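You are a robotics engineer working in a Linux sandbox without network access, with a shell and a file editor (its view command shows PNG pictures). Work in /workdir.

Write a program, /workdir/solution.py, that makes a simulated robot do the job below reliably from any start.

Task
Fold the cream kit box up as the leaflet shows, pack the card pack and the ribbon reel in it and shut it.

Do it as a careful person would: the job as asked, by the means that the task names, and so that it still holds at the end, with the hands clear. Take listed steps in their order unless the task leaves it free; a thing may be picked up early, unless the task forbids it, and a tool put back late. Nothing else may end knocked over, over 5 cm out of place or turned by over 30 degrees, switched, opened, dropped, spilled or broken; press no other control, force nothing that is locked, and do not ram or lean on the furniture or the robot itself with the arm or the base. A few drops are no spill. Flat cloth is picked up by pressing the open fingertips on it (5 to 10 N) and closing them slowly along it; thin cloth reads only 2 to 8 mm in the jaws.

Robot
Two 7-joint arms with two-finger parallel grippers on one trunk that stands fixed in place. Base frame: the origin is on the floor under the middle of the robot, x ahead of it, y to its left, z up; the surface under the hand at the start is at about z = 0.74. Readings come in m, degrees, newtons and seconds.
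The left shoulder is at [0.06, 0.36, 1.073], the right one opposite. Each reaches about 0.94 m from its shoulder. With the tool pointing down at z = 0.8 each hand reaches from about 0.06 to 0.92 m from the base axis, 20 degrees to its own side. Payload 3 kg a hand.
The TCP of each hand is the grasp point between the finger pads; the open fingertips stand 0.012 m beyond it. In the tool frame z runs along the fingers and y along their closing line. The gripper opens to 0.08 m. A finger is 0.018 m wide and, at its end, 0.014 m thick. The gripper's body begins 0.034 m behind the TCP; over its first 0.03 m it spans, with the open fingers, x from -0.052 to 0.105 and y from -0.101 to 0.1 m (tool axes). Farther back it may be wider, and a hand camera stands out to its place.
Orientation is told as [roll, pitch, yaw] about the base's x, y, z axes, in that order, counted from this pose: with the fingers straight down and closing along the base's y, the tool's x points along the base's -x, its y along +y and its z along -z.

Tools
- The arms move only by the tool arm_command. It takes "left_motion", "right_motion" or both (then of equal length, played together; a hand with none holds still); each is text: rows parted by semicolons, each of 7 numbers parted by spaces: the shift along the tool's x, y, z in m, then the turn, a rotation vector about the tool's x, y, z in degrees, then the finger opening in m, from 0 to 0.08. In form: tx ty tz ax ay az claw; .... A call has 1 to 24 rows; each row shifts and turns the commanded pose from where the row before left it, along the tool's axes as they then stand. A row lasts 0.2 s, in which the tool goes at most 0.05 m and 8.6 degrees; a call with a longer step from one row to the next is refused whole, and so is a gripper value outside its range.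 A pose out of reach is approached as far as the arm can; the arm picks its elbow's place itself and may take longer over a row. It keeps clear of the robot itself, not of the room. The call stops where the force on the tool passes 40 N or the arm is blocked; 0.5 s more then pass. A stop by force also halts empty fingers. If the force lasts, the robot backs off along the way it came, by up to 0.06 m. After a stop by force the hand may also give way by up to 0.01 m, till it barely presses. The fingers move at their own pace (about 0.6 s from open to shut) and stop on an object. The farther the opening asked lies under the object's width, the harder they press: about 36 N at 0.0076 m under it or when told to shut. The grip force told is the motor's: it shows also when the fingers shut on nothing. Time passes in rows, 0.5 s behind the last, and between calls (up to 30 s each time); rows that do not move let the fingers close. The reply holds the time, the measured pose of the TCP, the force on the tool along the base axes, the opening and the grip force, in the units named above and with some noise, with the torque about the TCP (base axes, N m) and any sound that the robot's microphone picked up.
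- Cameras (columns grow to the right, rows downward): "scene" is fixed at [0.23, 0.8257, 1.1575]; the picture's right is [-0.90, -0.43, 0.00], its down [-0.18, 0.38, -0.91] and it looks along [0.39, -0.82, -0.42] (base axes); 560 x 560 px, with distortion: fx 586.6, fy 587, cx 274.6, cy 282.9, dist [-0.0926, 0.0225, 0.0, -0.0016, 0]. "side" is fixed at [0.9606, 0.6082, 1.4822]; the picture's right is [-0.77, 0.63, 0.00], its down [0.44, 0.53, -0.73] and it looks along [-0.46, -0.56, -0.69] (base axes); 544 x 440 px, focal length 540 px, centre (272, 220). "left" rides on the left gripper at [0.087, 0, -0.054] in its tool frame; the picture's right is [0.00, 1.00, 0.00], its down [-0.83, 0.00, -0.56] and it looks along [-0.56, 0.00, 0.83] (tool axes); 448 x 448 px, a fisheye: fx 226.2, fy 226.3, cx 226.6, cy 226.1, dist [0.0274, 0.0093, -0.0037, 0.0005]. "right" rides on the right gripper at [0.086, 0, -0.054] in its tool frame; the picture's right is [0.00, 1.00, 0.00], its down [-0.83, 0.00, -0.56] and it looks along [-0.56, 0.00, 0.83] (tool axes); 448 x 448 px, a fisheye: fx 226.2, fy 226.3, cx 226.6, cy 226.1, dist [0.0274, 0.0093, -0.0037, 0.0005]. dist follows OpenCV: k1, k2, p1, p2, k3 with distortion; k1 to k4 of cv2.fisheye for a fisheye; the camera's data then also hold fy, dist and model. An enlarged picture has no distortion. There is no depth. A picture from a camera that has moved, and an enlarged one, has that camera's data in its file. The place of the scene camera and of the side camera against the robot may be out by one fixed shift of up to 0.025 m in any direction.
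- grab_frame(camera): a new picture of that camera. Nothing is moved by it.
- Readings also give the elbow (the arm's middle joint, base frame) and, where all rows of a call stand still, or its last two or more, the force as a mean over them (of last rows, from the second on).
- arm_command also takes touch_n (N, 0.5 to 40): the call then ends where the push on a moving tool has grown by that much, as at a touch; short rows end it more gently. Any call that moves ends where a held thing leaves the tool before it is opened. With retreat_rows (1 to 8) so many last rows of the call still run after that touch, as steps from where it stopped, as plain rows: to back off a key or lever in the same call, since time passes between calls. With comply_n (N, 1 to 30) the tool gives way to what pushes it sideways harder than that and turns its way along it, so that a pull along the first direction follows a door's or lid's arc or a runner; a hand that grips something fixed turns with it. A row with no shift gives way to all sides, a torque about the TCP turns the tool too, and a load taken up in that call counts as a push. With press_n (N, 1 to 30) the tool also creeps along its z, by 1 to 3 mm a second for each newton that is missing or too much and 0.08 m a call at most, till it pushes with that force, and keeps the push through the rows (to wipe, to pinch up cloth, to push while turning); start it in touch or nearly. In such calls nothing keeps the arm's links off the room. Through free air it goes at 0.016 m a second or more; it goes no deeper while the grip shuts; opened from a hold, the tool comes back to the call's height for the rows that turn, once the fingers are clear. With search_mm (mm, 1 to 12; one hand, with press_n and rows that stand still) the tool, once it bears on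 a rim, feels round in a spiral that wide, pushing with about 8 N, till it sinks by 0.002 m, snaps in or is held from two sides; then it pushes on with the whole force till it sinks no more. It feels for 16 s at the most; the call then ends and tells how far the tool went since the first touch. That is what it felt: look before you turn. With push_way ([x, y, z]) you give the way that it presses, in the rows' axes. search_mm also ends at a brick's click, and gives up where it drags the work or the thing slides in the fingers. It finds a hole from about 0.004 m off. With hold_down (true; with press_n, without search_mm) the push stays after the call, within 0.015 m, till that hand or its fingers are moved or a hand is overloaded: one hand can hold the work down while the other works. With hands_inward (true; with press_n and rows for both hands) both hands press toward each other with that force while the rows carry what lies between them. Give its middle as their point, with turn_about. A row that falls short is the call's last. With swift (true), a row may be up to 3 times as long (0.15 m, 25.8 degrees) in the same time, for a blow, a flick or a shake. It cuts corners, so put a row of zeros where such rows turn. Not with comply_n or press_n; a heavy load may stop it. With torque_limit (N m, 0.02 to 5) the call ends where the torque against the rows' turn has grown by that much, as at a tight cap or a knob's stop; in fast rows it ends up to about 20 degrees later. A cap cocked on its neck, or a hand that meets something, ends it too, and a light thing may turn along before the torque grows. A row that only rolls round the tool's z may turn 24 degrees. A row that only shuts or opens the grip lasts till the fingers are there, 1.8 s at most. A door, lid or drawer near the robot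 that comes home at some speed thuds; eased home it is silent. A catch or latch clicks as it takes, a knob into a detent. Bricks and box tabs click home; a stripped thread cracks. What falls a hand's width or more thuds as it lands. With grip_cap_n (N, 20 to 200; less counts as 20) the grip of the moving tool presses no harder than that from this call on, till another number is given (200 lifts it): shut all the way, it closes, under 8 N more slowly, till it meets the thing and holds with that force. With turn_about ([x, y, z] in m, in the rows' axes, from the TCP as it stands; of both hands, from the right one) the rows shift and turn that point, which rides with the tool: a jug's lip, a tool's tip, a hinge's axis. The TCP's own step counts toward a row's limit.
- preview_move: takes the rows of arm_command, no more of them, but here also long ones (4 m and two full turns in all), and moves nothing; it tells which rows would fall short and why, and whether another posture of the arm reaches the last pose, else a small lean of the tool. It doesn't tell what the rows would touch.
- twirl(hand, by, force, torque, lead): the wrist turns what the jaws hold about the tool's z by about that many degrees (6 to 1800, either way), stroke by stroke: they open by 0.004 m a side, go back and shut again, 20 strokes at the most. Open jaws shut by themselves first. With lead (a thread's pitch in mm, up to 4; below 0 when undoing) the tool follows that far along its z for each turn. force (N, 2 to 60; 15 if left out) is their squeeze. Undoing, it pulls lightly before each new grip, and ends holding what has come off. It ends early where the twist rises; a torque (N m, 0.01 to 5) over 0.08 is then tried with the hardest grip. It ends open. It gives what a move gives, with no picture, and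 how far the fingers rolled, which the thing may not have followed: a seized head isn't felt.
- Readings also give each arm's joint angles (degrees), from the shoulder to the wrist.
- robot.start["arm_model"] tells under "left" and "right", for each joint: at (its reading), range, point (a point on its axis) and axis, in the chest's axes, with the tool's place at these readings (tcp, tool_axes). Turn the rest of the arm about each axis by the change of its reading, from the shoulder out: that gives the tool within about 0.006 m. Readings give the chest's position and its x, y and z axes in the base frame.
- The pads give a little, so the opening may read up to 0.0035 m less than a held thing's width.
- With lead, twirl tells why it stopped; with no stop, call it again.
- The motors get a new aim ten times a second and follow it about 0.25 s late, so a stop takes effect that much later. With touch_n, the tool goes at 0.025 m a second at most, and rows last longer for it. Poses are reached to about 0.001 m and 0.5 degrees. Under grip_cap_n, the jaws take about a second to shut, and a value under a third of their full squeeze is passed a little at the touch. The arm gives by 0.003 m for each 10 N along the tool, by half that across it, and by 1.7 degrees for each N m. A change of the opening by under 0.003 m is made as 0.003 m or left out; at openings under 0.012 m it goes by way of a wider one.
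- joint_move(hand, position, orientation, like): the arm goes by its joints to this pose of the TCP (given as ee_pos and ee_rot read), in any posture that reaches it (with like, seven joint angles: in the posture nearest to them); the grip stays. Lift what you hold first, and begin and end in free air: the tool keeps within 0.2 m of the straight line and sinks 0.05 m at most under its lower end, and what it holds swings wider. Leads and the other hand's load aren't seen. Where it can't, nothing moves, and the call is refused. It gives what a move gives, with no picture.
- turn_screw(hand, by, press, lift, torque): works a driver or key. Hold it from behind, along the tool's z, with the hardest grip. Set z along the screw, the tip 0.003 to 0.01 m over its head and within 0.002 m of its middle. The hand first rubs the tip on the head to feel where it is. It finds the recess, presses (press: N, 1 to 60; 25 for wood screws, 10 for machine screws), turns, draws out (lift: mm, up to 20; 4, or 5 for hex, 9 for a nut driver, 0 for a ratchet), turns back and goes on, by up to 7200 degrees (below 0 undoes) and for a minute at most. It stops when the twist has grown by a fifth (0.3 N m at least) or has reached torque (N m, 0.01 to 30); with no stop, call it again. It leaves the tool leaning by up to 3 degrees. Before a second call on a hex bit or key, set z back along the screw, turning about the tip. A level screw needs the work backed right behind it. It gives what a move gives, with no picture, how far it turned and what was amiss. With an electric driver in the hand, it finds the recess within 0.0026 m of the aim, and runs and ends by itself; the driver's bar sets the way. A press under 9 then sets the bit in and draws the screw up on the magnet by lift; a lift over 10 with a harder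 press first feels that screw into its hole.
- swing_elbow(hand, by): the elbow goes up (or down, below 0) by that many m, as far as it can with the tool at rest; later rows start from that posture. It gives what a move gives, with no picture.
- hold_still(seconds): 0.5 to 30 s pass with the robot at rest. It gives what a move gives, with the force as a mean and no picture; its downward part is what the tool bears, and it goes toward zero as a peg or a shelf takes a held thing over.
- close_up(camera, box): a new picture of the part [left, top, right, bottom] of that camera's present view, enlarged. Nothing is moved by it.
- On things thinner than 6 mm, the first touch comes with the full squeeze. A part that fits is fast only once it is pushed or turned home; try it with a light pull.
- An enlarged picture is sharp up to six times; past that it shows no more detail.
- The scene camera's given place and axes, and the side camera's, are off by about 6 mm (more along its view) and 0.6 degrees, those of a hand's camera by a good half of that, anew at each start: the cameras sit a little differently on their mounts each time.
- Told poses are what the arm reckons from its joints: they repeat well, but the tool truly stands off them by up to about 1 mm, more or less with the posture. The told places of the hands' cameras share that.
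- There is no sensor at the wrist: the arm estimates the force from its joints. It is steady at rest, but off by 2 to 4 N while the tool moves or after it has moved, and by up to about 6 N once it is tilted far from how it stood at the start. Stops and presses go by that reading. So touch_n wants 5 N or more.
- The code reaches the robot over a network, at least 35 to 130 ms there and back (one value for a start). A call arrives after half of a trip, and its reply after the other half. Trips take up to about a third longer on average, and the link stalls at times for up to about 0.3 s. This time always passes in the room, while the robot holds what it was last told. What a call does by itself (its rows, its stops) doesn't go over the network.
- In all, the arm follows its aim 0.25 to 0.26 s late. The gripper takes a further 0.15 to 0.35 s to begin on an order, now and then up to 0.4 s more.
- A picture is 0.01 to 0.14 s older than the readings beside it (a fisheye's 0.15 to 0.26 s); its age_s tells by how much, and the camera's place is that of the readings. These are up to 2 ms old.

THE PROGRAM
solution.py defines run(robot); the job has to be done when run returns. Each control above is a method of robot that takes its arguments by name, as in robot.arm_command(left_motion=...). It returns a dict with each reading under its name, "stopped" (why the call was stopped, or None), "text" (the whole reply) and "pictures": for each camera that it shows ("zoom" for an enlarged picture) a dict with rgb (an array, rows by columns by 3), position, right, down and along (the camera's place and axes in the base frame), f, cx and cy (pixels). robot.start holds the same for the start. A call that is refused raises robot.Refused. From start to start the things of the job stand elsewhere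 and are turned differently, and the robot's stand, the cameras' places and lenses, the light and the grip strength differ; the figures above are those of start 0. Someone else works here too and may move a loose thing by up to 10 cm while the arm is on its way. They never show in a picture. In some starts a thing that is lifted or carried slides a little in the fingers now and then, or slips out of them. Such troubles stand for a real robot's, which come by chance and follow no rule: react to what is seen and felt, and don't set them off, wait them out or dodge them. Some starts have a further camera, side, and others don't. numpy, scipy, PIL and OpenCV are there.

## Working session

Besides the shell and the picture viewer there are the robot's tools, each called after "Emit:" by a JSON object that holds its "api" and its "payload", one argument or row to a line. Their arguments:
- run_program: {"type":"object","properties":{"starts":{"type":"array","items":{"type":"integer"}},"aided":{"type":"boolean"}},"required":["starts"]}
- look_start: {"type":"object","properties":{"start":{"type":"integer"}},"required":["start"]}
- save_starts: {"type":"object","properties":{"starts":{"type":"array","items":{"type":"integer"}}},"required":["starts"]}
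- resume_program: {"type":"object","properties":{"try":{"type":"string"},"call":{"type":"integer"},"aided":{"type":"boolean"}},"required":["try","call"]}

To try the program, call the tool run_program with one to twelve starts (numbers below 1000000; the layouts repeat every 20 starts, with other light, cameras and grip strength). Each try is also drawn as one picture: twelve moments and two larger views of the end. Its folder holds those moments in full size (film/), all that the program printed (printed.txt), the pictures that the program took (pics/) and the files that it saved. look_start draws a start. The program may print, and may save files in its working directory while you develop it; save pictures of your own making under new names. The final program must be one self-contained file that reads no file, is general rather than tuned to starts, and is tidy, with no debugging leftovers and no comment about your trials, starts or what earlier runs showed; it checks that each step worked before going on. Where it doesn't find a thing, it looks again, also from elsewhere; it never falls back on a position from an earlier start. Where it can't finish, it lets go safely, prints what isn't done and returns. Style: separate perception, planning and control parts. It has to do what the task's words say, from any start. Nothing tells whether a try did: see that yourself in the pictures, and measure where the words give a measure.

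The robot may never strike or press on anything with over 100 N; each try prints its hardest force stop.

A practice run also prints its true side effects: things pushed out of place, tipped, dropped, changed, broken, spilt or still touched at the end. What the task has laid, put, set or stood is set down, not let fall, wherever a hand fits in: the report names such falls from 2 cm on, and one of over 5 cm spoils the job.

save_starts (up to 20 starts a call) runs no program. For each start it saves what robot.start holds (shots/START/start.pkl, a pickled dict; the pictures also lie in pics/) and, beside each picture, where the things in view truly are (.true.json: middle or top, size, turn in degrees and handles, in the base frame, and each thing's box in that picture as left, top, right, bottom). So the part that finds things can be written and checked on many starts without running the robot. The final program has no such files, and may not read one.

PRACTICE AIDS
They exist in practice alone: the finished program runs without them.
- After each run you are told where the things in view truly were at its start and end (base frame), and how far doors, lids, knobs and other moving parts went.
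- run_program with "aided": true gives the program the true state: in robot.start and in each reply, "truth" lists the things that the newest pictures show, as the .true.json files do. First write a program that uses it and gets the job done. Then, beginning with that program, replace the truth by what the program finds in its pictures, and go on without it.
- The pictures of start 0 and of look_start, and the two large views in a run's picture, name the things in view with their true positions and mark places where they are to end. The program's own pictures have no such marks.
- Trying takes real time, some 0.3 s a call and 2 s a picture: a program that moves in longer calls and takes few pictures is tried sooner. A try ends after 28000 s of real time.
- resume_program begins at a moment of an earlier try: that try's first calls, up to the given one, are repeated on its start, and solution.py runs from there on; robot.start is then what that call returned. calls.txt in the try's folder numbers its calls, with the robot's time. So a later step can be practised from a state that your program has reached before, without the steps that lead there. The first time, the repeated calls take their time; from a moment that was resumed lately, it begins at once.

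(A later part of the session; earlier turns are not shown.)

```bash
cd /workdir && ls -la src dev && wc -l src/*.py && cat dev/build.sh && cat src/a_geometry.py
```

```text
dev:
total 14332
drwxr-xr-x 3 agent agent    4096 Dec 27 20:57 .
drwxr-xr-x 8 agent agent    4096 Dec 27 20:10 ..
drwxr-xr-x 2 agent agent    4096 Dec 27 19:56 __pycache__
-rwxr-xr-x 1 agent agent     488 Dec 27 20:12 build.sh
-rw-r--r-- 1 agent agent    4647 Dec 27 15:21 clear.py
-rw-r--r-- 1 agent agent    3065 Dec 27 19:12 dry.py
-rw-r--r-- 1 agent agent    4889 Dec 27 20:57 dry2.py
-rwxr-xr-x 1 agent agent     247 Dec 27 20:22 drys.sh
-rw-r--r-- 1 agent agent    1234 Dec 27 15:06 e1.py
-rw-r--r-- 1 agent agent      65 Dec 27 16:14 e10.py
-rw-r--r-- 1 agent agent     258 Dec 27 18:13 e11.py
-rw-r--r-- 1 agent agent     451 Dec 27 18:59 e12.py
-rw-r--r-- 1 agent agent    1044 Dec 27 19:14 e13.py
-rw-r--r-- 1 agent agent    2931 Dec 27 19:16 e14.py
-rw-r--r-- 1 agent agent    1086 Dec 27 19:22 e15.py
-rw-r--r-- 1 agent agent    2560 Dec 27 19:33 e16.py
-rw-r--r-- 1 agent agent    2233 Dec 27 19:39 e17.py
-rw-r--r-- 1 agent agent    1593 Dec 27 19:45 e18.py
-rw-r--r-- 1 agent agent    1242 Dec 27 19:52 e19.py
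-rw-r--r-- 1 agent agent    1371 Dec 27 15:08 e2.py
-rw-r--r-- 1 agent agent    1803 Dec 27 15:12 e3.py
-rw-r--r-- 1 agent agent    1391 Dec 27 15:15 e4.py
-rw-r--r-- 1 agent agent    1784 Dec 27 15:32 e5.py
-rw-r--r-- 1 agent agent    1337 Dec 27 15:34 e6.py
-rw-r--r-- 1 agent agent    2347 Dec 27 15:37 e7.py
-rw-r--r-- 1 agent agent    1546 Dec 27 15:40 e8.py
-rw-r--r-- 1 agent agent    1082 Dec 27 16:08 e9.py
-rw-r--r-- 1 agent agent   14995 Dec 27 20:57 e_job_v1.txt
-rw-r--r-- 1 agent agent     320 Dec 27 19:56 full.py
-rw-r--r-- 1 agent agent    1169 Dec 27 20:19 ikfit.py
-rw-r--r-- 1 agent agent     451 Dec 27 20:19 ikreal.py
-rwxr-xr-x 1 agent agent     238 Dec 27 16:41 last.sh
-rw-r--r-- 1 agent agent    6580 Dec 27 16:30 lib.py
-rw-r--r-- 1 agent agent  724742 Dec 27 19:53 m.png
-rw-r--r-- 1 agent agent 1794237 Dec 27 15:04 m2.png
-rw-r--r-- 1 agent agent 4050483 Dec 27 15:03 m_left.png
-rw-r--r-- 1 agent agent 3779228 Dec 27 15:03 m_right.png
-rw-r--r-- 1 agent agent 4088220 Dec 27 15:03 m_scene.png
-rwxr-xr-x 1 agent agent     104 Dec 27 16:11 mk.sh
-rw-r--r-- 1 agent agent    4816 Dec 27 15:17 model.py
-rw-r--r-- 1 agent agent     817 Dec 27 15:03 mont.py
-rw-r--r-- 1 agent agent    2205 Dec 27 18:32 opt.py
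-rw-r--r-- 1 agent agent    9156 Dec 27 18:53 prim.py
-rw-r--r-- 1 agent agent     807 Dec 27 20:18 rec.py
-rw-r--r-- 1 agent agent     811 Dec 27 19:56 scan.py
-rw-r--r-- 1 agent agent   10220 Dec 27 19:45 st.py
-rw-r--r-- 1 agent agent    4819 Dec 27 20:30 swopt.py
-rw-r--r-- 1 agent agent     526 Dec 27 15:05 truth.py
-rw-r--r-- 1 agent agent     440 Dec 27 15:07 util.py

src:
total 76
drwxr-xr-x 2 agent agent  4096 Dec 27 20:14 .
drwxr-xr-x 8 agent agent  4096 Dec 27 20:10 ..
-rw-r--r-- 1 agent agent  6086 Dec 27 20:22 a_geometry.py
-rw-r--r-- 1 agent agent 14879 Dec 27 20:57 c_planning.py
-rw-r--r-- 1 agent agent  9478 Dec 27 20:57 d_arms.py
-rw-r--r-- 1 agent agent 18064 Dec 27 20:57 e_job.py
-rw-r--r-- 1 agent agent  5754 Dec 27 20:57 x_hook.py
-rw-r--r-- 1 agent agent  2341 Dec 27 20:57 y_truth.py
  167 src/a_geometry.py
  308 src/c_planning.py
  203 src/d_arms.py
  406 src/e_job.py
   60 src/x_hook.py
   38 src/y_truth.py
 1182 total
#!/bin/bash
# build.sh truth|see|final ["run body"]
cd /workdir/src
case $1 in
 truth) cat a_geometry.py c_planning.py d_arms.py e_job.py x_hook.py y_truth.py > ../solution.py;;
 see) cat a_geometry.py b_perception.py c_planning.py d_arms.py e_job.py x_hook.py y_see.py > ../solution.py;;
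 final) cat a_geometry.py b_perception.py c_planning.py d_arms.py e_job.py > ../solution.py; exit;;
esac
printf '%s\n' "${3:-}" "def run(robot):" "    ${2:-practise(robot,Packer)}" >> ../solution.py
"""Folds the cream kit box, packs the card pack and the ribbon reel in it and shuts it.

Card springs back, so every crease is bent past its angle by one hand while the other holds
the box down. The hand cameras follow the box and its creases, and each step is checked.

Lengths are in mm, angles in degrees, forces in N. The box frame has its origin on the table
under the middle of the base; X runs across the box, away from the robot, and Y toward the lid.
"""
from collections import namedtuple

import cv2
import numpy as np
from scipy.optimize import least_squares
from scipy.spatial.transform import Rotation

# ======================================================================================
# Geometry
# ======================================================================================

LEFT, RIGHT = HANDS = ("left", "right")
NEAR, FAR = -1, 1
X, Y, Z = np.eye(3)
DOWN = np.diag([-1.0, 1.0, -1.0])
TABLE_Z = 740.0

# The gripper, in its tool frame.
TIP = 12.0
HALF_WIDTH = 9.0
THICKNESS = 14.0
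WIDE_OPEN = 80.0

Pose = namedtuple("Pose", "position axes gap")


def vec(*values):
    return np.array(values, float)


def unit(vector):
    return vector / np.maximum(np.linalg.norm(vector, axis=-1, keepdims=True), 1e-9)


def heading(angle):
    return vec(np.cos(np.radians(angle)), np.sin(np.radians(angle)))


def turn(axis, angle):
    return cv2.Rodrigues(np.asarray(axis, float) * np.radians(angle))[0]


def attitude(yaw, lean_x=0.0, lean_y=0.0):
    """Axes of a downward tool whose top leans toward +X and +Y by the given angles."""
    return turn(X, -lean_y) @ turn(Y, lean_x) @ turn(Z, yaw) @ DOWN


def at(point, axes, gap=None, tool_point=(0, 0, TIP)):
    """The pose that puts a point of the tool at a point in space. No gap: the jaws stay."""
    return Pose(vec(*point) - axes @ vec(*tool_point), axes, gap)


def moved(pose, shift):
    return pose._replace(position=pose.position + shift)


def blend(first, last, count):
    """count evenly spaced values after first, ending with last."""
    return np.linspace(first, last, count + 1)[1:]


class Unfinished(Exception):
    """The job cannot go on."""


# ======================================================================================
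# The box: panels of the flat blank and the creases between them
# ======================================================================================

CARD = 3.0
MID = CARD / 2
HALF_X, HALF_Y = 86.5, 66.5
WALL = 53.0
WALL_TOP = 7.0
INNER_WALL = 51.0
TAB = 3.0
EAR_HINGE = 63.3
LID = 123.1
WING_HINGE, WING = 82.0, 44.5
FLAP = 44.3
RIM = MID + WALL
LID_HINGE = HALF_Y + WALL
FLAP_HINGE = LID_HINGE + LID
INNER_END = -(HALF_Y + WALL + WALL_TOP + INNER_WALL)

Panel = namedtuple("Panel", "parent hinge outward outline")


def part(kind, side):
    return ("far " if side == FAR else "near ") + kind


def blank_panels():
    def whole(half):
        return np.array(half + [(-x, y) for x, y in reversed(half)], float)

    top, inner = -HALF_Y - WALL, -HALF_Y - WALL - WALL_TOP
    panels = {
        "base": Panel(None, None, None, whole([(HALF_X, -HALF_Y), (HALF_X, HALF_Y)])),
        "front wall": Panel("base", -HALF_Y * Y, -Y,
                            whole([(HALF_X, -HALF_Y), (88, -73), (88, top)])),
        "wall top": Panel("front wall", top * Y, -Y, whole([(84, top), (84, inner)])),
        "inner wall": Panel("wall top", inner * Y, -Y, whole([
            (83.7, inner), (81, INNER_END), (65.5, INNER_END), (63.5, INNER_END - TAB),
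            (31.5, INNER_END - TAB), (29.5, INNER_END)])),
        "back wall": Panel("base", HALF_Y * Y, Y, whole([(HALF_X, HALF_Y), (HALF_X, LID_HINGE)])),
        "lid": Panel("back wall", LID_HINGE * Y, Y, whole([(82.5, LID_HINGE), (82.5, FLAP_HINGE)])),
        "flap": Panel("lid", FLAP_HINGE * Y, Y, whole([(77, FLAP_HINGE), (65.3, FLAP_HINGE + FLAP)])),
    }
    side_wall = np.array([(HALF_X, -63.5), (HALF_X + WALL, -63.5), (HALF_X + WALL, 63.5), (HALF_X, 63.5)])
    ear = np.array([(89.5, EAR_HINGE), (137.3, EAR_HINGE), (137.3, 103), (128, 123), (89.5, 123)])
    wing = np.array([(WING_HINGE, 125.5), (90.5, 127.5), (100, 133.5), (108.5, 143), (118, 158),
                     (WING_HINGE + WING, 175), (WING_HINGE + WING, 219), (WING_HINGE, 236)])
    for side in (NEAR, FAR):
        wall = part("side", side)
        panels[wall] = Panel("base", side * HALF_X * X, side * X, side_wall * (side, 1))
        panels[part("front ear", side)] = Panel(wall, -EAR_HINGE * Y, -Y, ear * (side, -1))
        panels[part("back ear", side)] = Panel(wall, EAR_HINGE * Y, Y, ear * (side, 1))
        panels[part("wing", side)] = Panel("lid", side * WING_HINGE * X, side * X, wing * (side, 1))
    return panels


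PANELS = blank_panels()
CREASES = [name for name in PANELS if name != "base"]


class Box:
    """Where the box stands and how far each crease is folded."""

    def __init__(self, x, y, yaw, angles=None):
        self.x, self.y, self.yaw = float(x), float(y), float(yaw)
        self.angles = dict(angles or dict.fromkeys(CREASES, 0.0))
        self.place = vec(x, y, yaw)
        self.origin = vec(x, y, TABLE_Z)
        self.axes = turn(Z, yaw)

    def placed(self, x, y, yaw):
        return Box(x, y, yaw, self.angles)

    def folded(self, angles):
        return Box(self.x, self.y, self.yaw, {**self.angles, **angles})

    def to_world(self, pose):
        return Pose(self.origin + self.axes @ pose.position, self.axes @ pose.axes, pose.gap)

    def from_world(self, pose):
        return Pose((pose.position - self.origin) @ self.axes, self.axes.T @ pose.axes, pose.gap)

    def frames(self):
        """For each panel, the rotation and shift from flat blank to world coordinates."""
        frames = {"base": (self.axes, self.origin)}
        for name in CREASES:
            parent, hinge, outward, _ = PANELS[name]
            axes, shift = frames[parent]
            fold = turn((outward[1], -outward[0], 0), self.angles[name])
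            pivot = hinge + MID * Z
            frames[name] = axes @ fold, shift + axes @ (pivot - fold @ pivot)
        return frames
```

```bash
cd /workdir && cat src/c_planning.py
```

```text
# ======================================================================================
# Planning: where the blank is to lie, and the hands' paths in the box frame
# ======================================================================================

EASY_PLACE = vec(485, 90, 0)
EASY_SPREAD = vec(40, 50, 8)


def outline_points(spacing=12.0):
    """Points along all panel borders of the flat blank."""
    points = []
    for panel in PANELS.values():
        for first, last in zip(panel.outline, np.roll(panel.outline, -1, axis=0)):
            points.append(blend(first, last, 1 + int(np.linalg.norm(last - first) / spacing)))
    return np.vstack(points)


def on_table(places, points):
    """World x, y of box-frame points, for each place (x, y, yaw) of the box."""
    places = np.atleast_2d(places)
    cos, sin = heading(places[:, 2])[:, :, None]
    return np.stack([places[:, :1] + cos * points[:, 0] - sin * points[:, 1],
                     places[:, 1:2] + sin * points[:, 0] + cos * points[:, 1]], axis=-1)


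def choose_place(table):
    """The place nearest to the arms' easiest one with room for the blank and the fingers."""
    across, along = np.linspace(-85, 85, 12), np.linspace(-60, 230, 20)
    needed = np.vstack([outline_points(),
                        np.c_[across, np.full(12, INNER_END - 28)],
                        np.c_[across, np.full(12, FLAP_HINGE + FLAP + 22)],
                        np.c_[np.full(20, HALF_X + WALL + 29), along]])
    borne = np.c_[np.full(8, -HALF_X - 15), np.linspace(-120, 240, 8)]
    grid = np.meshgrid(np.arange(400, 640, 8), np.arange(20, 200, 8), np.arange(-16, 17, 4))
    places = np.stack(grid, axis=-1).reshape(-1, 3).astype(float)
    crowding = np.maximum(6 - table.room(on_table(places, needed)), 0).max(axis=1)
    overhang = np.maximum(table.near_edge - on_table(places, borne)[..., 0], 0).max(axis=1)
    cost = (((places - EASY_PLACE) / EASY_SPREAD) ** 2).sum(axis=1) + crowding + overhang
    return places[np.argmin(cost)]


def slide_route(table, start, goal):
    """Places from start to goal, turning early, evenly or late, whichever leaves most room."""
    count = int(max(np.linalg.norm((goal - start)[:2]) + 5.2 * abs(goal[2] - start[2]), 5) / 5)
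    share = blend(0, 1, count)
    routes = [start + (goal - start) * np.c_[share ** power, share ** power, share ** (1 / power)]
              for power in (1.0, 1.6, 1 / 1.6)]
    return max(routes, key=lambda route: min(table.room(on_table(route, outline_points())).min(), 10))


def straddle(box, corner, edges, reach, slack=2.0):
    """Open fingers across a corner of the flat blank, one beside each of the two edges.

    The hand leans over the blank, and its camera is kept off the leaflet's side.
    """
    edges = unit(np.array(edges, float))
    inward = unit(edges.sum(axis=0))
    beside = [vec(*corner, 0) + reach * edge - slack * unit(inward - edge * (inward @ edge)) for edge in edges]
    facing = -1 if (box.axes @ inward)[0] < -0.6 else 1
    axes = turn(np.cross(Z, inward), 12) @ attitude(np.degrees(np.arctan2(facing * inward[1], facing * inward[0])))
    return at(np.mean(beside, axis=0), axes, float(np.linalg.norm(beside[0] - beside[1])),
              (-facing * HALF_WIDTH, 0, TIP))


def pushing_poses(box, goal):
    """A hand astride a corner at each end of the blank, on the side that end is pushed from."""
    ends = np.array([(0, INNER_END - TAB), (0, FLAP_HINGE + FLAP)])
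    front, back = (on_table(goal, ends) - on_table(box.place, ends))[0] @ heading((box.yaw + goal[2]) / 2)
    right, left = (NEAR if own + other / 3 > 0 else FAR for own, other in ((front, back), (back, front)))
    return {RIGHT: straddle(box, (right * 81, ends[0, 1]), [(right * 0.053, 1, 0), (-right, 0, 0)], 33),
            LEFT: straddle(box, (left * 65.3, ends[1, 1]), [(left * 0.264, -1, 0), (-left, 0, 0)], 25)}


def survey_views():
    """Poses from which the hand cameras look straight down on the table."""
    return {LEFT: Pose(vec(490, 270, TABLE_Z + 225), attitude(0, 34), WIDE_OPEN),
            RIGHT: Pose(vec(490, -130, TABLE_Z + 225), attitude(0, 34), WIDE_OPEN)}


def calibration_views(box):
    """Pairs of poses from which the hand cameras see the blank from different sides."""
    middle = vec(np.clip(box.x - 20, 450, 560), box.y, TABLE_Z + 170)
    return [{LEFT: Pose(middle + 170 * Y, attitude(-90), None), RIGHT: Pose(middle - 130 * Y, attitude(90), None)},
            {LEFT: Pose(middle + 200 * Y, attitude(-180), None), RIGHT: Pose(middle - 100 * Y, attitude(180), None)}]


PARKED = {LEFT: at((0, 230, 210), attitude(-70), WIDE_OPEN), RIGHT: at((0, -110, 160), attitude(90), WIDE_OPEN)}

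# Crease angles from which on a panel counts as raised, standing or upright.
RAISED, STANDING, UPRIGHT = 10.0, 74.0, 85.0


class Spot(namedtuple("Spot", "hand point axes gap force")):
    """A place where a hand presses on the box to hold it down."""

    def pose(self, height):
        lowest = HALF_WIDTH * abs(self.axes[2, 0]) + (self.gap / 2 + THICKNESS) * abs(self.axes[2, 1])
        return at(vec(*self.point) + (lowest + height) * Z, self.axes, self.gap)


ON_BASE = Spot(LEFT, (0, 40, CARD), attitude(90, 0, 37), WIDE_OPEN, 24)
ON_LID = Spot(LEFT, (0, 155, CARD), attitude(90, 0, 37), WIDE_OPEN, 24)
ON_LID_ROOT = Spot(LEFT, (0, 145, CARD), attitude(90, 0, 30), WIDE_OPEN, 24)
ON_FRONT_WALL = Spot(RIGHT, (0, -108, CARD), attitude(90, 0, -17), WIDE_OPEN, 23)
BESIDE_WING = {FAR: Spot(RIGHT, (-55, 149, CARD), attitude(59, -19, -16), 58, 26),
               NEAR: Spot(LEFT, (45, 228, CARD), attitude(36, 24, 35), 30, 26)}
BESIDE_FLAP = Spot(RIGHT, (-15, 148, CARD), attitude(90, -8, -9), 40, 24)
ON_FRONT_CORNER = Spot(RIGHT, (-107, -68, RIM + 0.5), attitude(90, 0, -20), WIDE_OPEN, 23)


class LyingPanel:
    """Paths of closed fingers at a panel that lies on the table.

    Points are (u, z) in the upright plane across the crease: u outward from it, z up.
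    """

    def __init__(self, hand, name, crease, length, yaw, lean=0.0, sweep_tilt=0.0):
        self.hand, self.name, self.length, self.sweep_tilt = hand, name, length, sweep_tilt
        self.crease, self.outward = vec(*crease, 0), PANELS[name].outward
        self.axes = turn(self.outward, lean) @ attitude(yaw)
        along_x, along_y, _ = np.round(self.outward @ self.axes)
        self.face = vec(-HALF_WIDTH * along_x, -THICKNESS * along_y, TIP)
        self.drop = (THICKNESS if along_x else HALF_WIDTH) * abs(heading(lean)[1])

    def pose(self, u, z, tilt=-2.0):
        axes = turn(np.cross(Z, self.outward), tilt) @ self.axes
        return at(self.crease + u * self.outward + (z + self.drop) * Z, axes, 0.0, self.face)

    def above(self, z):
        return self.pose(self.length + 7, z)

    def point_of(self, pose):
        point = pose.position + pose.axes @ self.face - self.crease
        return vec(point @ self.outward, point[2] - self.drop)

    def in_plane(self, vector):
        return vec(vector @ self.outward, vector[2])

    @staticmethod
    def underside(angle, radius):
        return vec(0, MID) + radius * heading(angle) + MID * heading(angle - 90)

    def sweep(self, top):
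        """Paths that get under the raised edge and fold the panel to top, and that back off."""
        def poses(points):
            return [self.pose(u, z, self.sweep_tilt) for u, z in points]

        radius, floor = self.length - 11, 4 + 2 * HALF_WIDTH * heading(self.sweep_tilt)[1]
        lifting = [np.maximum(self.underside(angle, self.length) - (0, max(0, 10 - angle / 10)), (0, floor - 1))
                   for angle in range(14, 61, 4)]
        upright = [(0.28 * self.length, radius), (MID, radius)]
        over = [self.underside(angle, radius) for angle in blend(90, top, 7)]
        back = [self.underside(angle, radius) for angle in blend(top, 90, 5)]
        return (poses([(self.length + 7, 15), (self.length + 5, floor)]),
                poses(lifting + upright + over),
                poses(back + [(self.length - 10, radius), (self.length - 10, 90)]))


FRONT_EDGE = LyingPanel(RIGHT, "wall top", (0, -121), 56.5, 0)
SIDE_EDGES = {FAR: LyingPanel(RIGHT, "far side", (HALF_X, -40), WALL, 0, 12),
              NEAR: LyingPanel(RIGHT, "near side", (-HALF_X, -40), WALL, 180, -12)}
SIDE_FACES = {FAR: LyingPanel(RIGHT, "far side", (HALF_X, 20), WALL, 0, 12),
              NEAR: LyingPanel(RIGHT, "near side", (-HALF_X, 30), WALL, 90)}
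WINGS = {FAR: LyingPanel(LEFT, "far wing", (WING_HINGE, 207), WING, 0, -11, 15),
         NEAR: LyingPanel(RIGHT, "near wing", (-WING_HINGE, 187), WING, 180, -10, 14)}
FLAP_EDGE = LyingPanel(LEFT, "flap", (40, FLAP_HINGE), FLAP, -90, 18, 15)


def ear_pose(side, end, angle, height=15.0, back=0.0):
    """Closed fingers against the outer face of an ear of a standing side; end is its sign of Y."""
    cos, sin = heading(angle)
    along, inward = vec(-side * sin, end * cos, 0), vec(-side * cos, -end * sin, 0)
    lead = max(0.0, 25 - angle)
    slant = turn(Y, 4 * side)
    spare = turn(Y, np.interp(angle, (10, 90), (24, 0)) if (side, end) == (NEAR, 1) else 0)
    yaw = np.degrees(np.arctan2(inward[1], inward[0])) + side * end * lead
    axes = spare @ slant @ turn(np.cross(inward, Z), 4) @ attitude(yaw)
    back += MID + THICKNESS * heading(lead)[1]
    point = 40 * along - back * inward + (height + 0.7 * lead) * Z
    return at(vec(side * HALF_X, end * EAR_HINGE, MID) + slant @ point, axes, 0.0, (-HALF_WIDTH, 0, TIP))


def nudge_pose(side, x, z):
    """Closed fingers outside a standing side, their back at x."""
    return at((side * x, 10, z), attitude(-90, -6 * side), 0.0, (0, -THICKNESS * side, TIP))


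def inner_wall_point(wall, top, inner, distance):
    """(Y, z) on the inner wall's outer face, at the given creases, so far from its crease."""
    def along(angle):
        return heading(180 - angle)

    total = wall + top + inner
    return (vec(-HALF_Y, MID) + WALL * along(wall) + WALL_TOP * along(wall + top)
            + distance * along(total) + MID * along(total - 90))


def through(keys, pose, count=5):
    """Poses along straight lines between key values of the arguments of pose."""
    return [pose(*values) for first, last in zip(keys, keys[1:]) for values in blend(first, last, count)]


SCOOP_X = -52.0


def scoop_pose(y, z, lean):
    return at((SCOOP_X, y, z), attitude(0, 0, -lean), WIDE_OPEN, (0, -WIDE_OPEN / 2, TIP))


def scoop_paths():
    """One open finger gets under the inner wall and stands the front wall up; then it backs off."""
    def pose(wall, top, inner, distance, lean):
        y, z = inner_wall_point(wall, top, inner, distance)
        return scoop_pose(y, max(z, 11), lean)

    up = [(0, 0, 15, 38, 38), (0, 8, 30, 18, 38), (14, 12, 32, 17, 38), (35, 12, 32, 17, 38),
          (62, 12, 32, 18, 34), (86, 14, 32, 20, 25)]
    return ([scoop_pose(-195, 13, 38), scoop_pose(-165, 11, 38)], through(up, pose),
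            through([up[-1], (35, 10, 22, 20, 25)], pose) + [scoop_pose(-150, 100, 10)])


ROLL_GAP = 44.0


def roll_path():
    """The back of one finger pushes the inner wall over the front wall and down into the tray."""
    def pose(wall, top, inner, distance, lean):
        return at((0, *inner_wall_point(wall, top, inner, distance)), attitude(0, 0, -lean), ROLL_GAP,
                  (0, ROLL_GAP / 2 + THICKNESS, TIP))

    keys = [(30, 5, 15, 36, 30), (30, 5, 15, 44, 30), (60, 9, 33, 44, 30), (84, 11, 40, 43, 24), (86, 18, 62, 39, 10)]
    return [pose(*keys[0])] + through(keys[1:], pose)


def astride_front(y, z, gap):
    """Fingers on both sides of the front wall, the outer one's pad at y."""
    return at((0, y, z), DOWN, gap, (0, -gap / 2, TIP))


def lid_point(wall, lid, distance, outside=MID):
    """(Y, z) on the lid, so far from its crease and so far outside its middle plane."""
    return (vec(HALF_Y, MID) + WALL * heading(wall) + distance * heading(wall + lid)
            + outside * heading(wall + lid - 90))


def wing_grip_pose(wall, lid, stretch=0.0, height=26.0):
    """Fingers round the far wing, as the back wall and the lid rise."""
    return at((83, *lid_point(wall, lid, 75 + stretch, -height)), attitude(-90, 0, 24 - wall - lid))


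def behind_lid_pose(wall, lid, distance, lean):
    """Closed fingers against the lid's outer face."""
    point = lid_point(wall, lid, distance)
    if wall + lid + lean < 90:
        point = lid_point(wall, lid, LID) - (LID - distance) * heading(90 - lean)
    return at((0, *point), attitude(-90, 0, lean), 0.0, (-HALF_WIDTH, 0, TIP))


def lid_raising_paths():
    """Closed fingers get behind the lid and push the back wall upright; then they back off."""
    up = [(16, 0, 103, 35), (30, 2, 105, 45), (45, 3, 107, 45), (60, 4, 100, 38), (75, 4, 95, 28), (90, 6, 90, 18)]
    return ([behind_lid_pose(*up[0])] + through(up, behind_lid_pose),
            through([up[-1], (60, 4, 95, 38), (38, 2, 103, 48)], behind_lid_pose)
            + [at((0, 260, 100), attitude(-90, 0, 48))])


def bar_on_rim_pose(height):
    """The gripper's body across both sides of the tray, the closed fingers inside it."""
    cos, sin = heading(28)
    return at((0, 3, RIM - 46 * cos + 18 * sin + height), attitude(90, 0, -28), 0.0)


CUP_X, CUP_GAP = 45.0, 68.0


def cup_pose(wall, lid, depth, slant):
    """Open fingers astride the flap's crease: one on the lid, depth from the crease, one on the flap."""
    return at((CUP_X, *lid_point(wall, lid, LID - depth)), attitude(0, 12, 180 - wall - lid - slant),
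              CUP_GAP, (0, CUP_GAP / 2, TIP))


def cup_for(flap, distance):
    """The depth and slant at which the cup holds the flap at an angle, so far from its crease."""
    contact = distance * heading(-flap) + MID * heading(90 - flap)
    slant = np.degrees(np.arcsin((MID - contact[1]) / CUP_GAP))
    return CUP_GAP * heading(slant)[0] - contact[0], slant


def closing_paths():
    """The cup folds the flap under the lid, lowers it into the tray, and presses the lid home."""
    fold = [(38, 1, -25, 90), (39, 1, 16, 90), (54, 1, 18, 80), (73, 4, 20, 62), (90, 17, 20, 38), (90, 30, 24, 24),
            (90, 35, *cup_for(58, 27)), (90, 41, *cup_for(82, 30)), (90, 48, *cup_for(107, 33))]
    enter = [fold[-1], (90, 56, *cup_for(108, 33)), (90, 63, *cup_for(108, 33)), (90, 70, *cup_for(107, 33)),
             (90, 74, *cup_for(105, 26)), (90, 78, *cup_for(102, 18)), (90, 79, 55, 10), (90, 84, 55, 6)]
    home = [enter[-1], (90, 88, 45, 6), (90, 90.5, 45, 6)]
    return [cup_pose(*fold[0])] + through(fold, cup_pose), through(enter, cup_pose), through(home, cup_pose)


GRIP_HEIGHT = 7.0
SEATS = {"card pack": ((24, 3.5), 90), "ribbon reel": ((-42, 3.5), 0)}


def seat_pose(name, height):
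    """The hand with a thing's bottom at this height over its place in the tray."""
    place, yaw = SEATS[name]
    return at((*place, CARD + GRIP_HEIGHT + height), attitude(yaw))
```

```bash
cd /workdir && cat src/d_arms.py
```

```text
# ======================================================================================
# Control: the arms
# ======================================================================================

SHOULDERS = {LEFT: vec(60, 360, 1073), RIGHT: vec(60, -360, 1073)}
MIDDLE_YAW = {LEFT: -60.0, RIGHT: 90.0}
ROW_TURN = 8.0
CALL_ROWS = 24
CLEAR_HEIGHT = 115.0


class Blocked(Exception):
    """A move was stopped by force or fell short."""


def lean_and_yaw(hand, axes):
    """Splits tool axes into a lean (rotation vector) and a yaw within that wrist's range."""
    pivot = np.cross(-Z, axes[:, 2])
    lean = unit(pivot) * np.degrees(np.arctan2(np.linalg.norm(pivot), -axes[2, 2]))
    upright = turn(lean, -1) @ axes @ DOWN
    yaw = np.degrees(np.arctan2(upright[1, 0], upright[0, 0]))
    return lean, (yaw - MIDDLE_YAW[hand] + 180) % 360 - 180 + MIDDLE_YAW[hand]


def rows_between(hand, start, path, step):
    """Poses from start along the path, each within one row's shift and turn of the last."""
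    poses = []
    for goal in path:
        gap = start.gap if goal.gap is None else goal.gap
        (lean0, yaw0), (lean1, yaw1) = lean_and_yaw(hand, start.axes), lean_and_yaw(hand, goal.axes)
        angle = np.linalg.norm(lean1 - lean0) + abs(yaw1 - yaw0)
        count = int(np.ceil(max(np.linalg.norm(goal.position - start.position) / step,
                                angle / ROW_TURN, 1) - 1e-6))
        for share in blend(0, 1, count):
            axes = turn(lean0 + share * (lean1 - lean0), 1) @ attitude(yaw0 + share * (yaw1 - yaw0))
            poses.append(Pose(start.position + share * (goal.position - start.position), axes, gap))
        start = poses[-1]
    return poses


def on_the_way(hand, start, goal, share):
    """A pose part of the way to goal, upright but not yet turned, or goal itself."""
    if share == 1:
        return goal
    position = start.position + share * (goal.position - start.position)
    position[2] = max(start.position[2], goal.position[2])
    return Pose(position, attitude(lean_and_yaw(hand, start.axes)[1]), None)


def motion_text(start, poses):
    rows = []
    for pose in poses:
        shift = (pose.position - start.position) @ start.axes / 1000
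        twist = Rotation.from_matrix(start.axes.T @ pose.axes).as_rotvec(degrees=True)
        rows.append(" ".join(f"{value:.6f}" for value in (*shift, *twist, pose.gap / 1000)))
        start = pose
    return ";".join(rows)


def arm_shape(model, hand, angles):
    """The TCP, the tool's turn and the elbow's outward swivel at these joint angles."""
    axes, shift, points = np.eye(3), np.zeros(3), []
    for rest, point, axis, angle in zip(model["at"], np.array(model["point"]), np.array(model["axis"]), angles):
        points.append(shift + axes @ point)
        bend = turn(unit(axis), angle - rest)
        axes, shift = axes @ bend, shift + axes @ (point - bend @ point)
    line, upper_arm = unit(points[4] - points[1]), points[3] - points[1]
    aside = unit(np.cross(Z, line))
    swivel = np.degrees(np.arctan2(upper_arm @ aside, upper_arm @ np.cross(line, aside)))
    return shift + axes @ vec(*model["tcp"]), axes, swivel * np.sign(SHOULDERS[hand][1])


def postures_toward(model, hand, angles, swivel):
    """Joint angles that leave the tool where it is, in small steps toward the given swivel.

    The steps are taken on the third joint, which is kept from winding up.
    """
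    tcp, axes, start = arm_shape(model, hand, angles)
    low, high = np.delete(model["range"], 2, axis=0).T

    def miss(others, third):
        new_tcp, new_axes, _ = arm_shape(model, hand, np.insert(others, 2, third))
        return np.r_[1000 * (new_tcp - tcp), 3 * Rotation.from_matrix(new_axes @ axes.T).as_rotvec(degrees=True)]

    def cost(third, reached):
        return abs(reached - swivel) + 0.05 * abs(third) + max(0.0, abs(third) - 65)

    best, lowest = [], cost(angles[2], start) - 3
    for way in (-1, 1):
        others, path = np.clip(np.delete(angles, 2), low + 2, high - 2), []
        for third in np.arange(angles[2], 70 * way, 3 * way)[1:]:
            fit = least_squares(miss, others, bounds=(low + 1, high - 1), args=(third,), max_nfev=20)
            jump, others = np.abs(fit.x - others).max(), fit.x
            path.append(np.insert(others, 2, third))
            reached = arm_shape(model, hand, path[-1])[2]
            if fit.cost > 0.5 or jump > 10 or abs(reached - swivel) > abs(start - swivel) + 8:
                break
            if cost(third, reached) < lowest:
                best, lowest = list(path), cost(third, reached)
    return best[::-5][::-1]


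class Arms:
    """Turns paths of world poses into calls, and keeps the readings and the commanded poses."""

    def __init__(self, robot):
        self.robot = robot
        self.reading = robot.start
        self.clicks = 0
        self.aim = {}
        for hand in HANDS:
            pose = self.pose(hand)
            self.aim[hand] = pose._replace(gap=float(np.clip(round(pose.gap), 0, WIDE_OPEN)))

    def pose(self, hand):
        turned = Rotation.from_euler("xyz", self.reading[hand + "_ee_rot"], degrees=True)
        return Pose(1000 * vec(*self.reading[hand + "_ee_pos"]), turned.as_matrix() @ DOWN,
                    1000 * self.reading[hand + "_finger_gap"])

    def force(self, hand):
        return vec(*self.reading[hand + "_ft_force"])

    def take(self, reply):
        self.reading = reply
        self.clicks += str(reply.get("heard")).count("click")

    def resync(self, hand):
        self.aim[hand] = self.pose(hand)._replace(gap=self.aim[hand].gap)

    def wait(self, seconds):
        self.take(self.robot.hold_still(seconds=seconds))

    def move(self, paths, step=40.0, settle=0, **options):
        """Plays a path for each hand named. False if a touch or a lost grip ended it early."""
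        rows = {hand: rows_between(hand, self.aim[hand], path, step) for hand, path in paths.items()}
        length = max(map(len, rows.values())) + settle
        for poses in rows.values():
            poses += poses[-1:] * (length - len(poses))
        for first in range(0, length, CALL_ROWS):
            chunk = {hand: poses[first:first + CALL_ROWS] for hand, poses in rows.items()}
            motions = {hand + "_motion": motion_text(self.aim[hand], poses) for hand, poses in chunk.items()}
            self.take(self.robot.arm_command(**motions, **options))
            stopped, short = self.reading["stopped"], "out of reach" in self.reading["text"]
            for hand, poses in chunk.items():
                self.aim[hand] = poses[-1]
                if stopped or short or "press_n" in options:
                    self.resync(hand)
            if short or (stopped and "touch_n" not in options and "left the tool" not in stopped):
                raise Blocked(stopped or "out of reach")
            if stopped:
                return False
        return True

    def travel(self, paths, step=40.0, settle=1):
        """A move that ends in free air, where the commanded pose can be read back."""
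        done = self.move(paths, step, settle)
        for hand in paths:
            self.resync(hand)
        return done

    def set_elbow(self, hand, swivel):
        """Swings the elbow outward by this angle from upright; the tool keeps its place."""
        model, place = self.robot.start["arm_model"][hand], self.reading
        for angles in postures_toward(model, hand, vec(*place[hand + "_joint angles"]), swivel):
            try:
                self.take(self.robot.joint_move(hand=hand, position=place[hand + "_ee_pos"],
                                                orientation=place[hand + "_ee_rot"], like=angles.tolist()))
            except self.robot.Refused:
                return
            self.resync(hand)

    def insist(self, paths, **options):
        """A move that is taken up again where the robot takes a yielding crease for a lost grip."""
        for _ in range(4):
            if self.move(paths, **options):
                return

    def jaws(self, hand, gap):
        return self.move({hand: [self.aim[hand]._replace(gap=gap)]}, settle=4)

    def bear_down(self, hand, force, tare):
        """From 2 mm above a surface, presses on it and keeps the push after the call."""
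        start = self.aim[hand]
        inward = unit((SHOULDERS[hand] - start.position) * (1, 1, 0)) * force / 8
        loaded = moved(start, 0.7 * inward - (2 + force / 4) * Z)
        self.move({hand: [loaded]}, step=3, settle=2)
        rows = [moved(loaded, 0.3 * inward * min(1, row / 3)) for row in range(6)]
        self.move({hand: rows}, press_n=float(np.clip(force + tare[2], 5, 30)), hold_down=True,
                  push_way=[float(value) for value in -Z @ start.axes])

    def withdraw(self, hand):
        """Lets go, takes the push off and draws the hand out, along its fingers and then upward."""
        self.resync(hand)
        if self.reading[hand + "_gripper_force"] > 3 and self.pose(hand).gap > 1.5:
            self.jaws(hand, min(self.pose(hand).gap + 25, WIDE_OPEN))
        start = self.aim[hand]
        missing = TABLE_Z + CLEAR_HEIGHT - start.position[2]
        if missing > 0:
            clear = moved(start, 10 * Z - min(missing, 35) * start.axes[:, 2])
            top = moved(clear, max(TABLE_Z + CLEAR_HEIGHT - clear.position[2], 0) * Z)
            self.insist({hand: [moved(start, 10 * Z), clear, top]}, step=20, settle=1)
            self.resync(hand)
```

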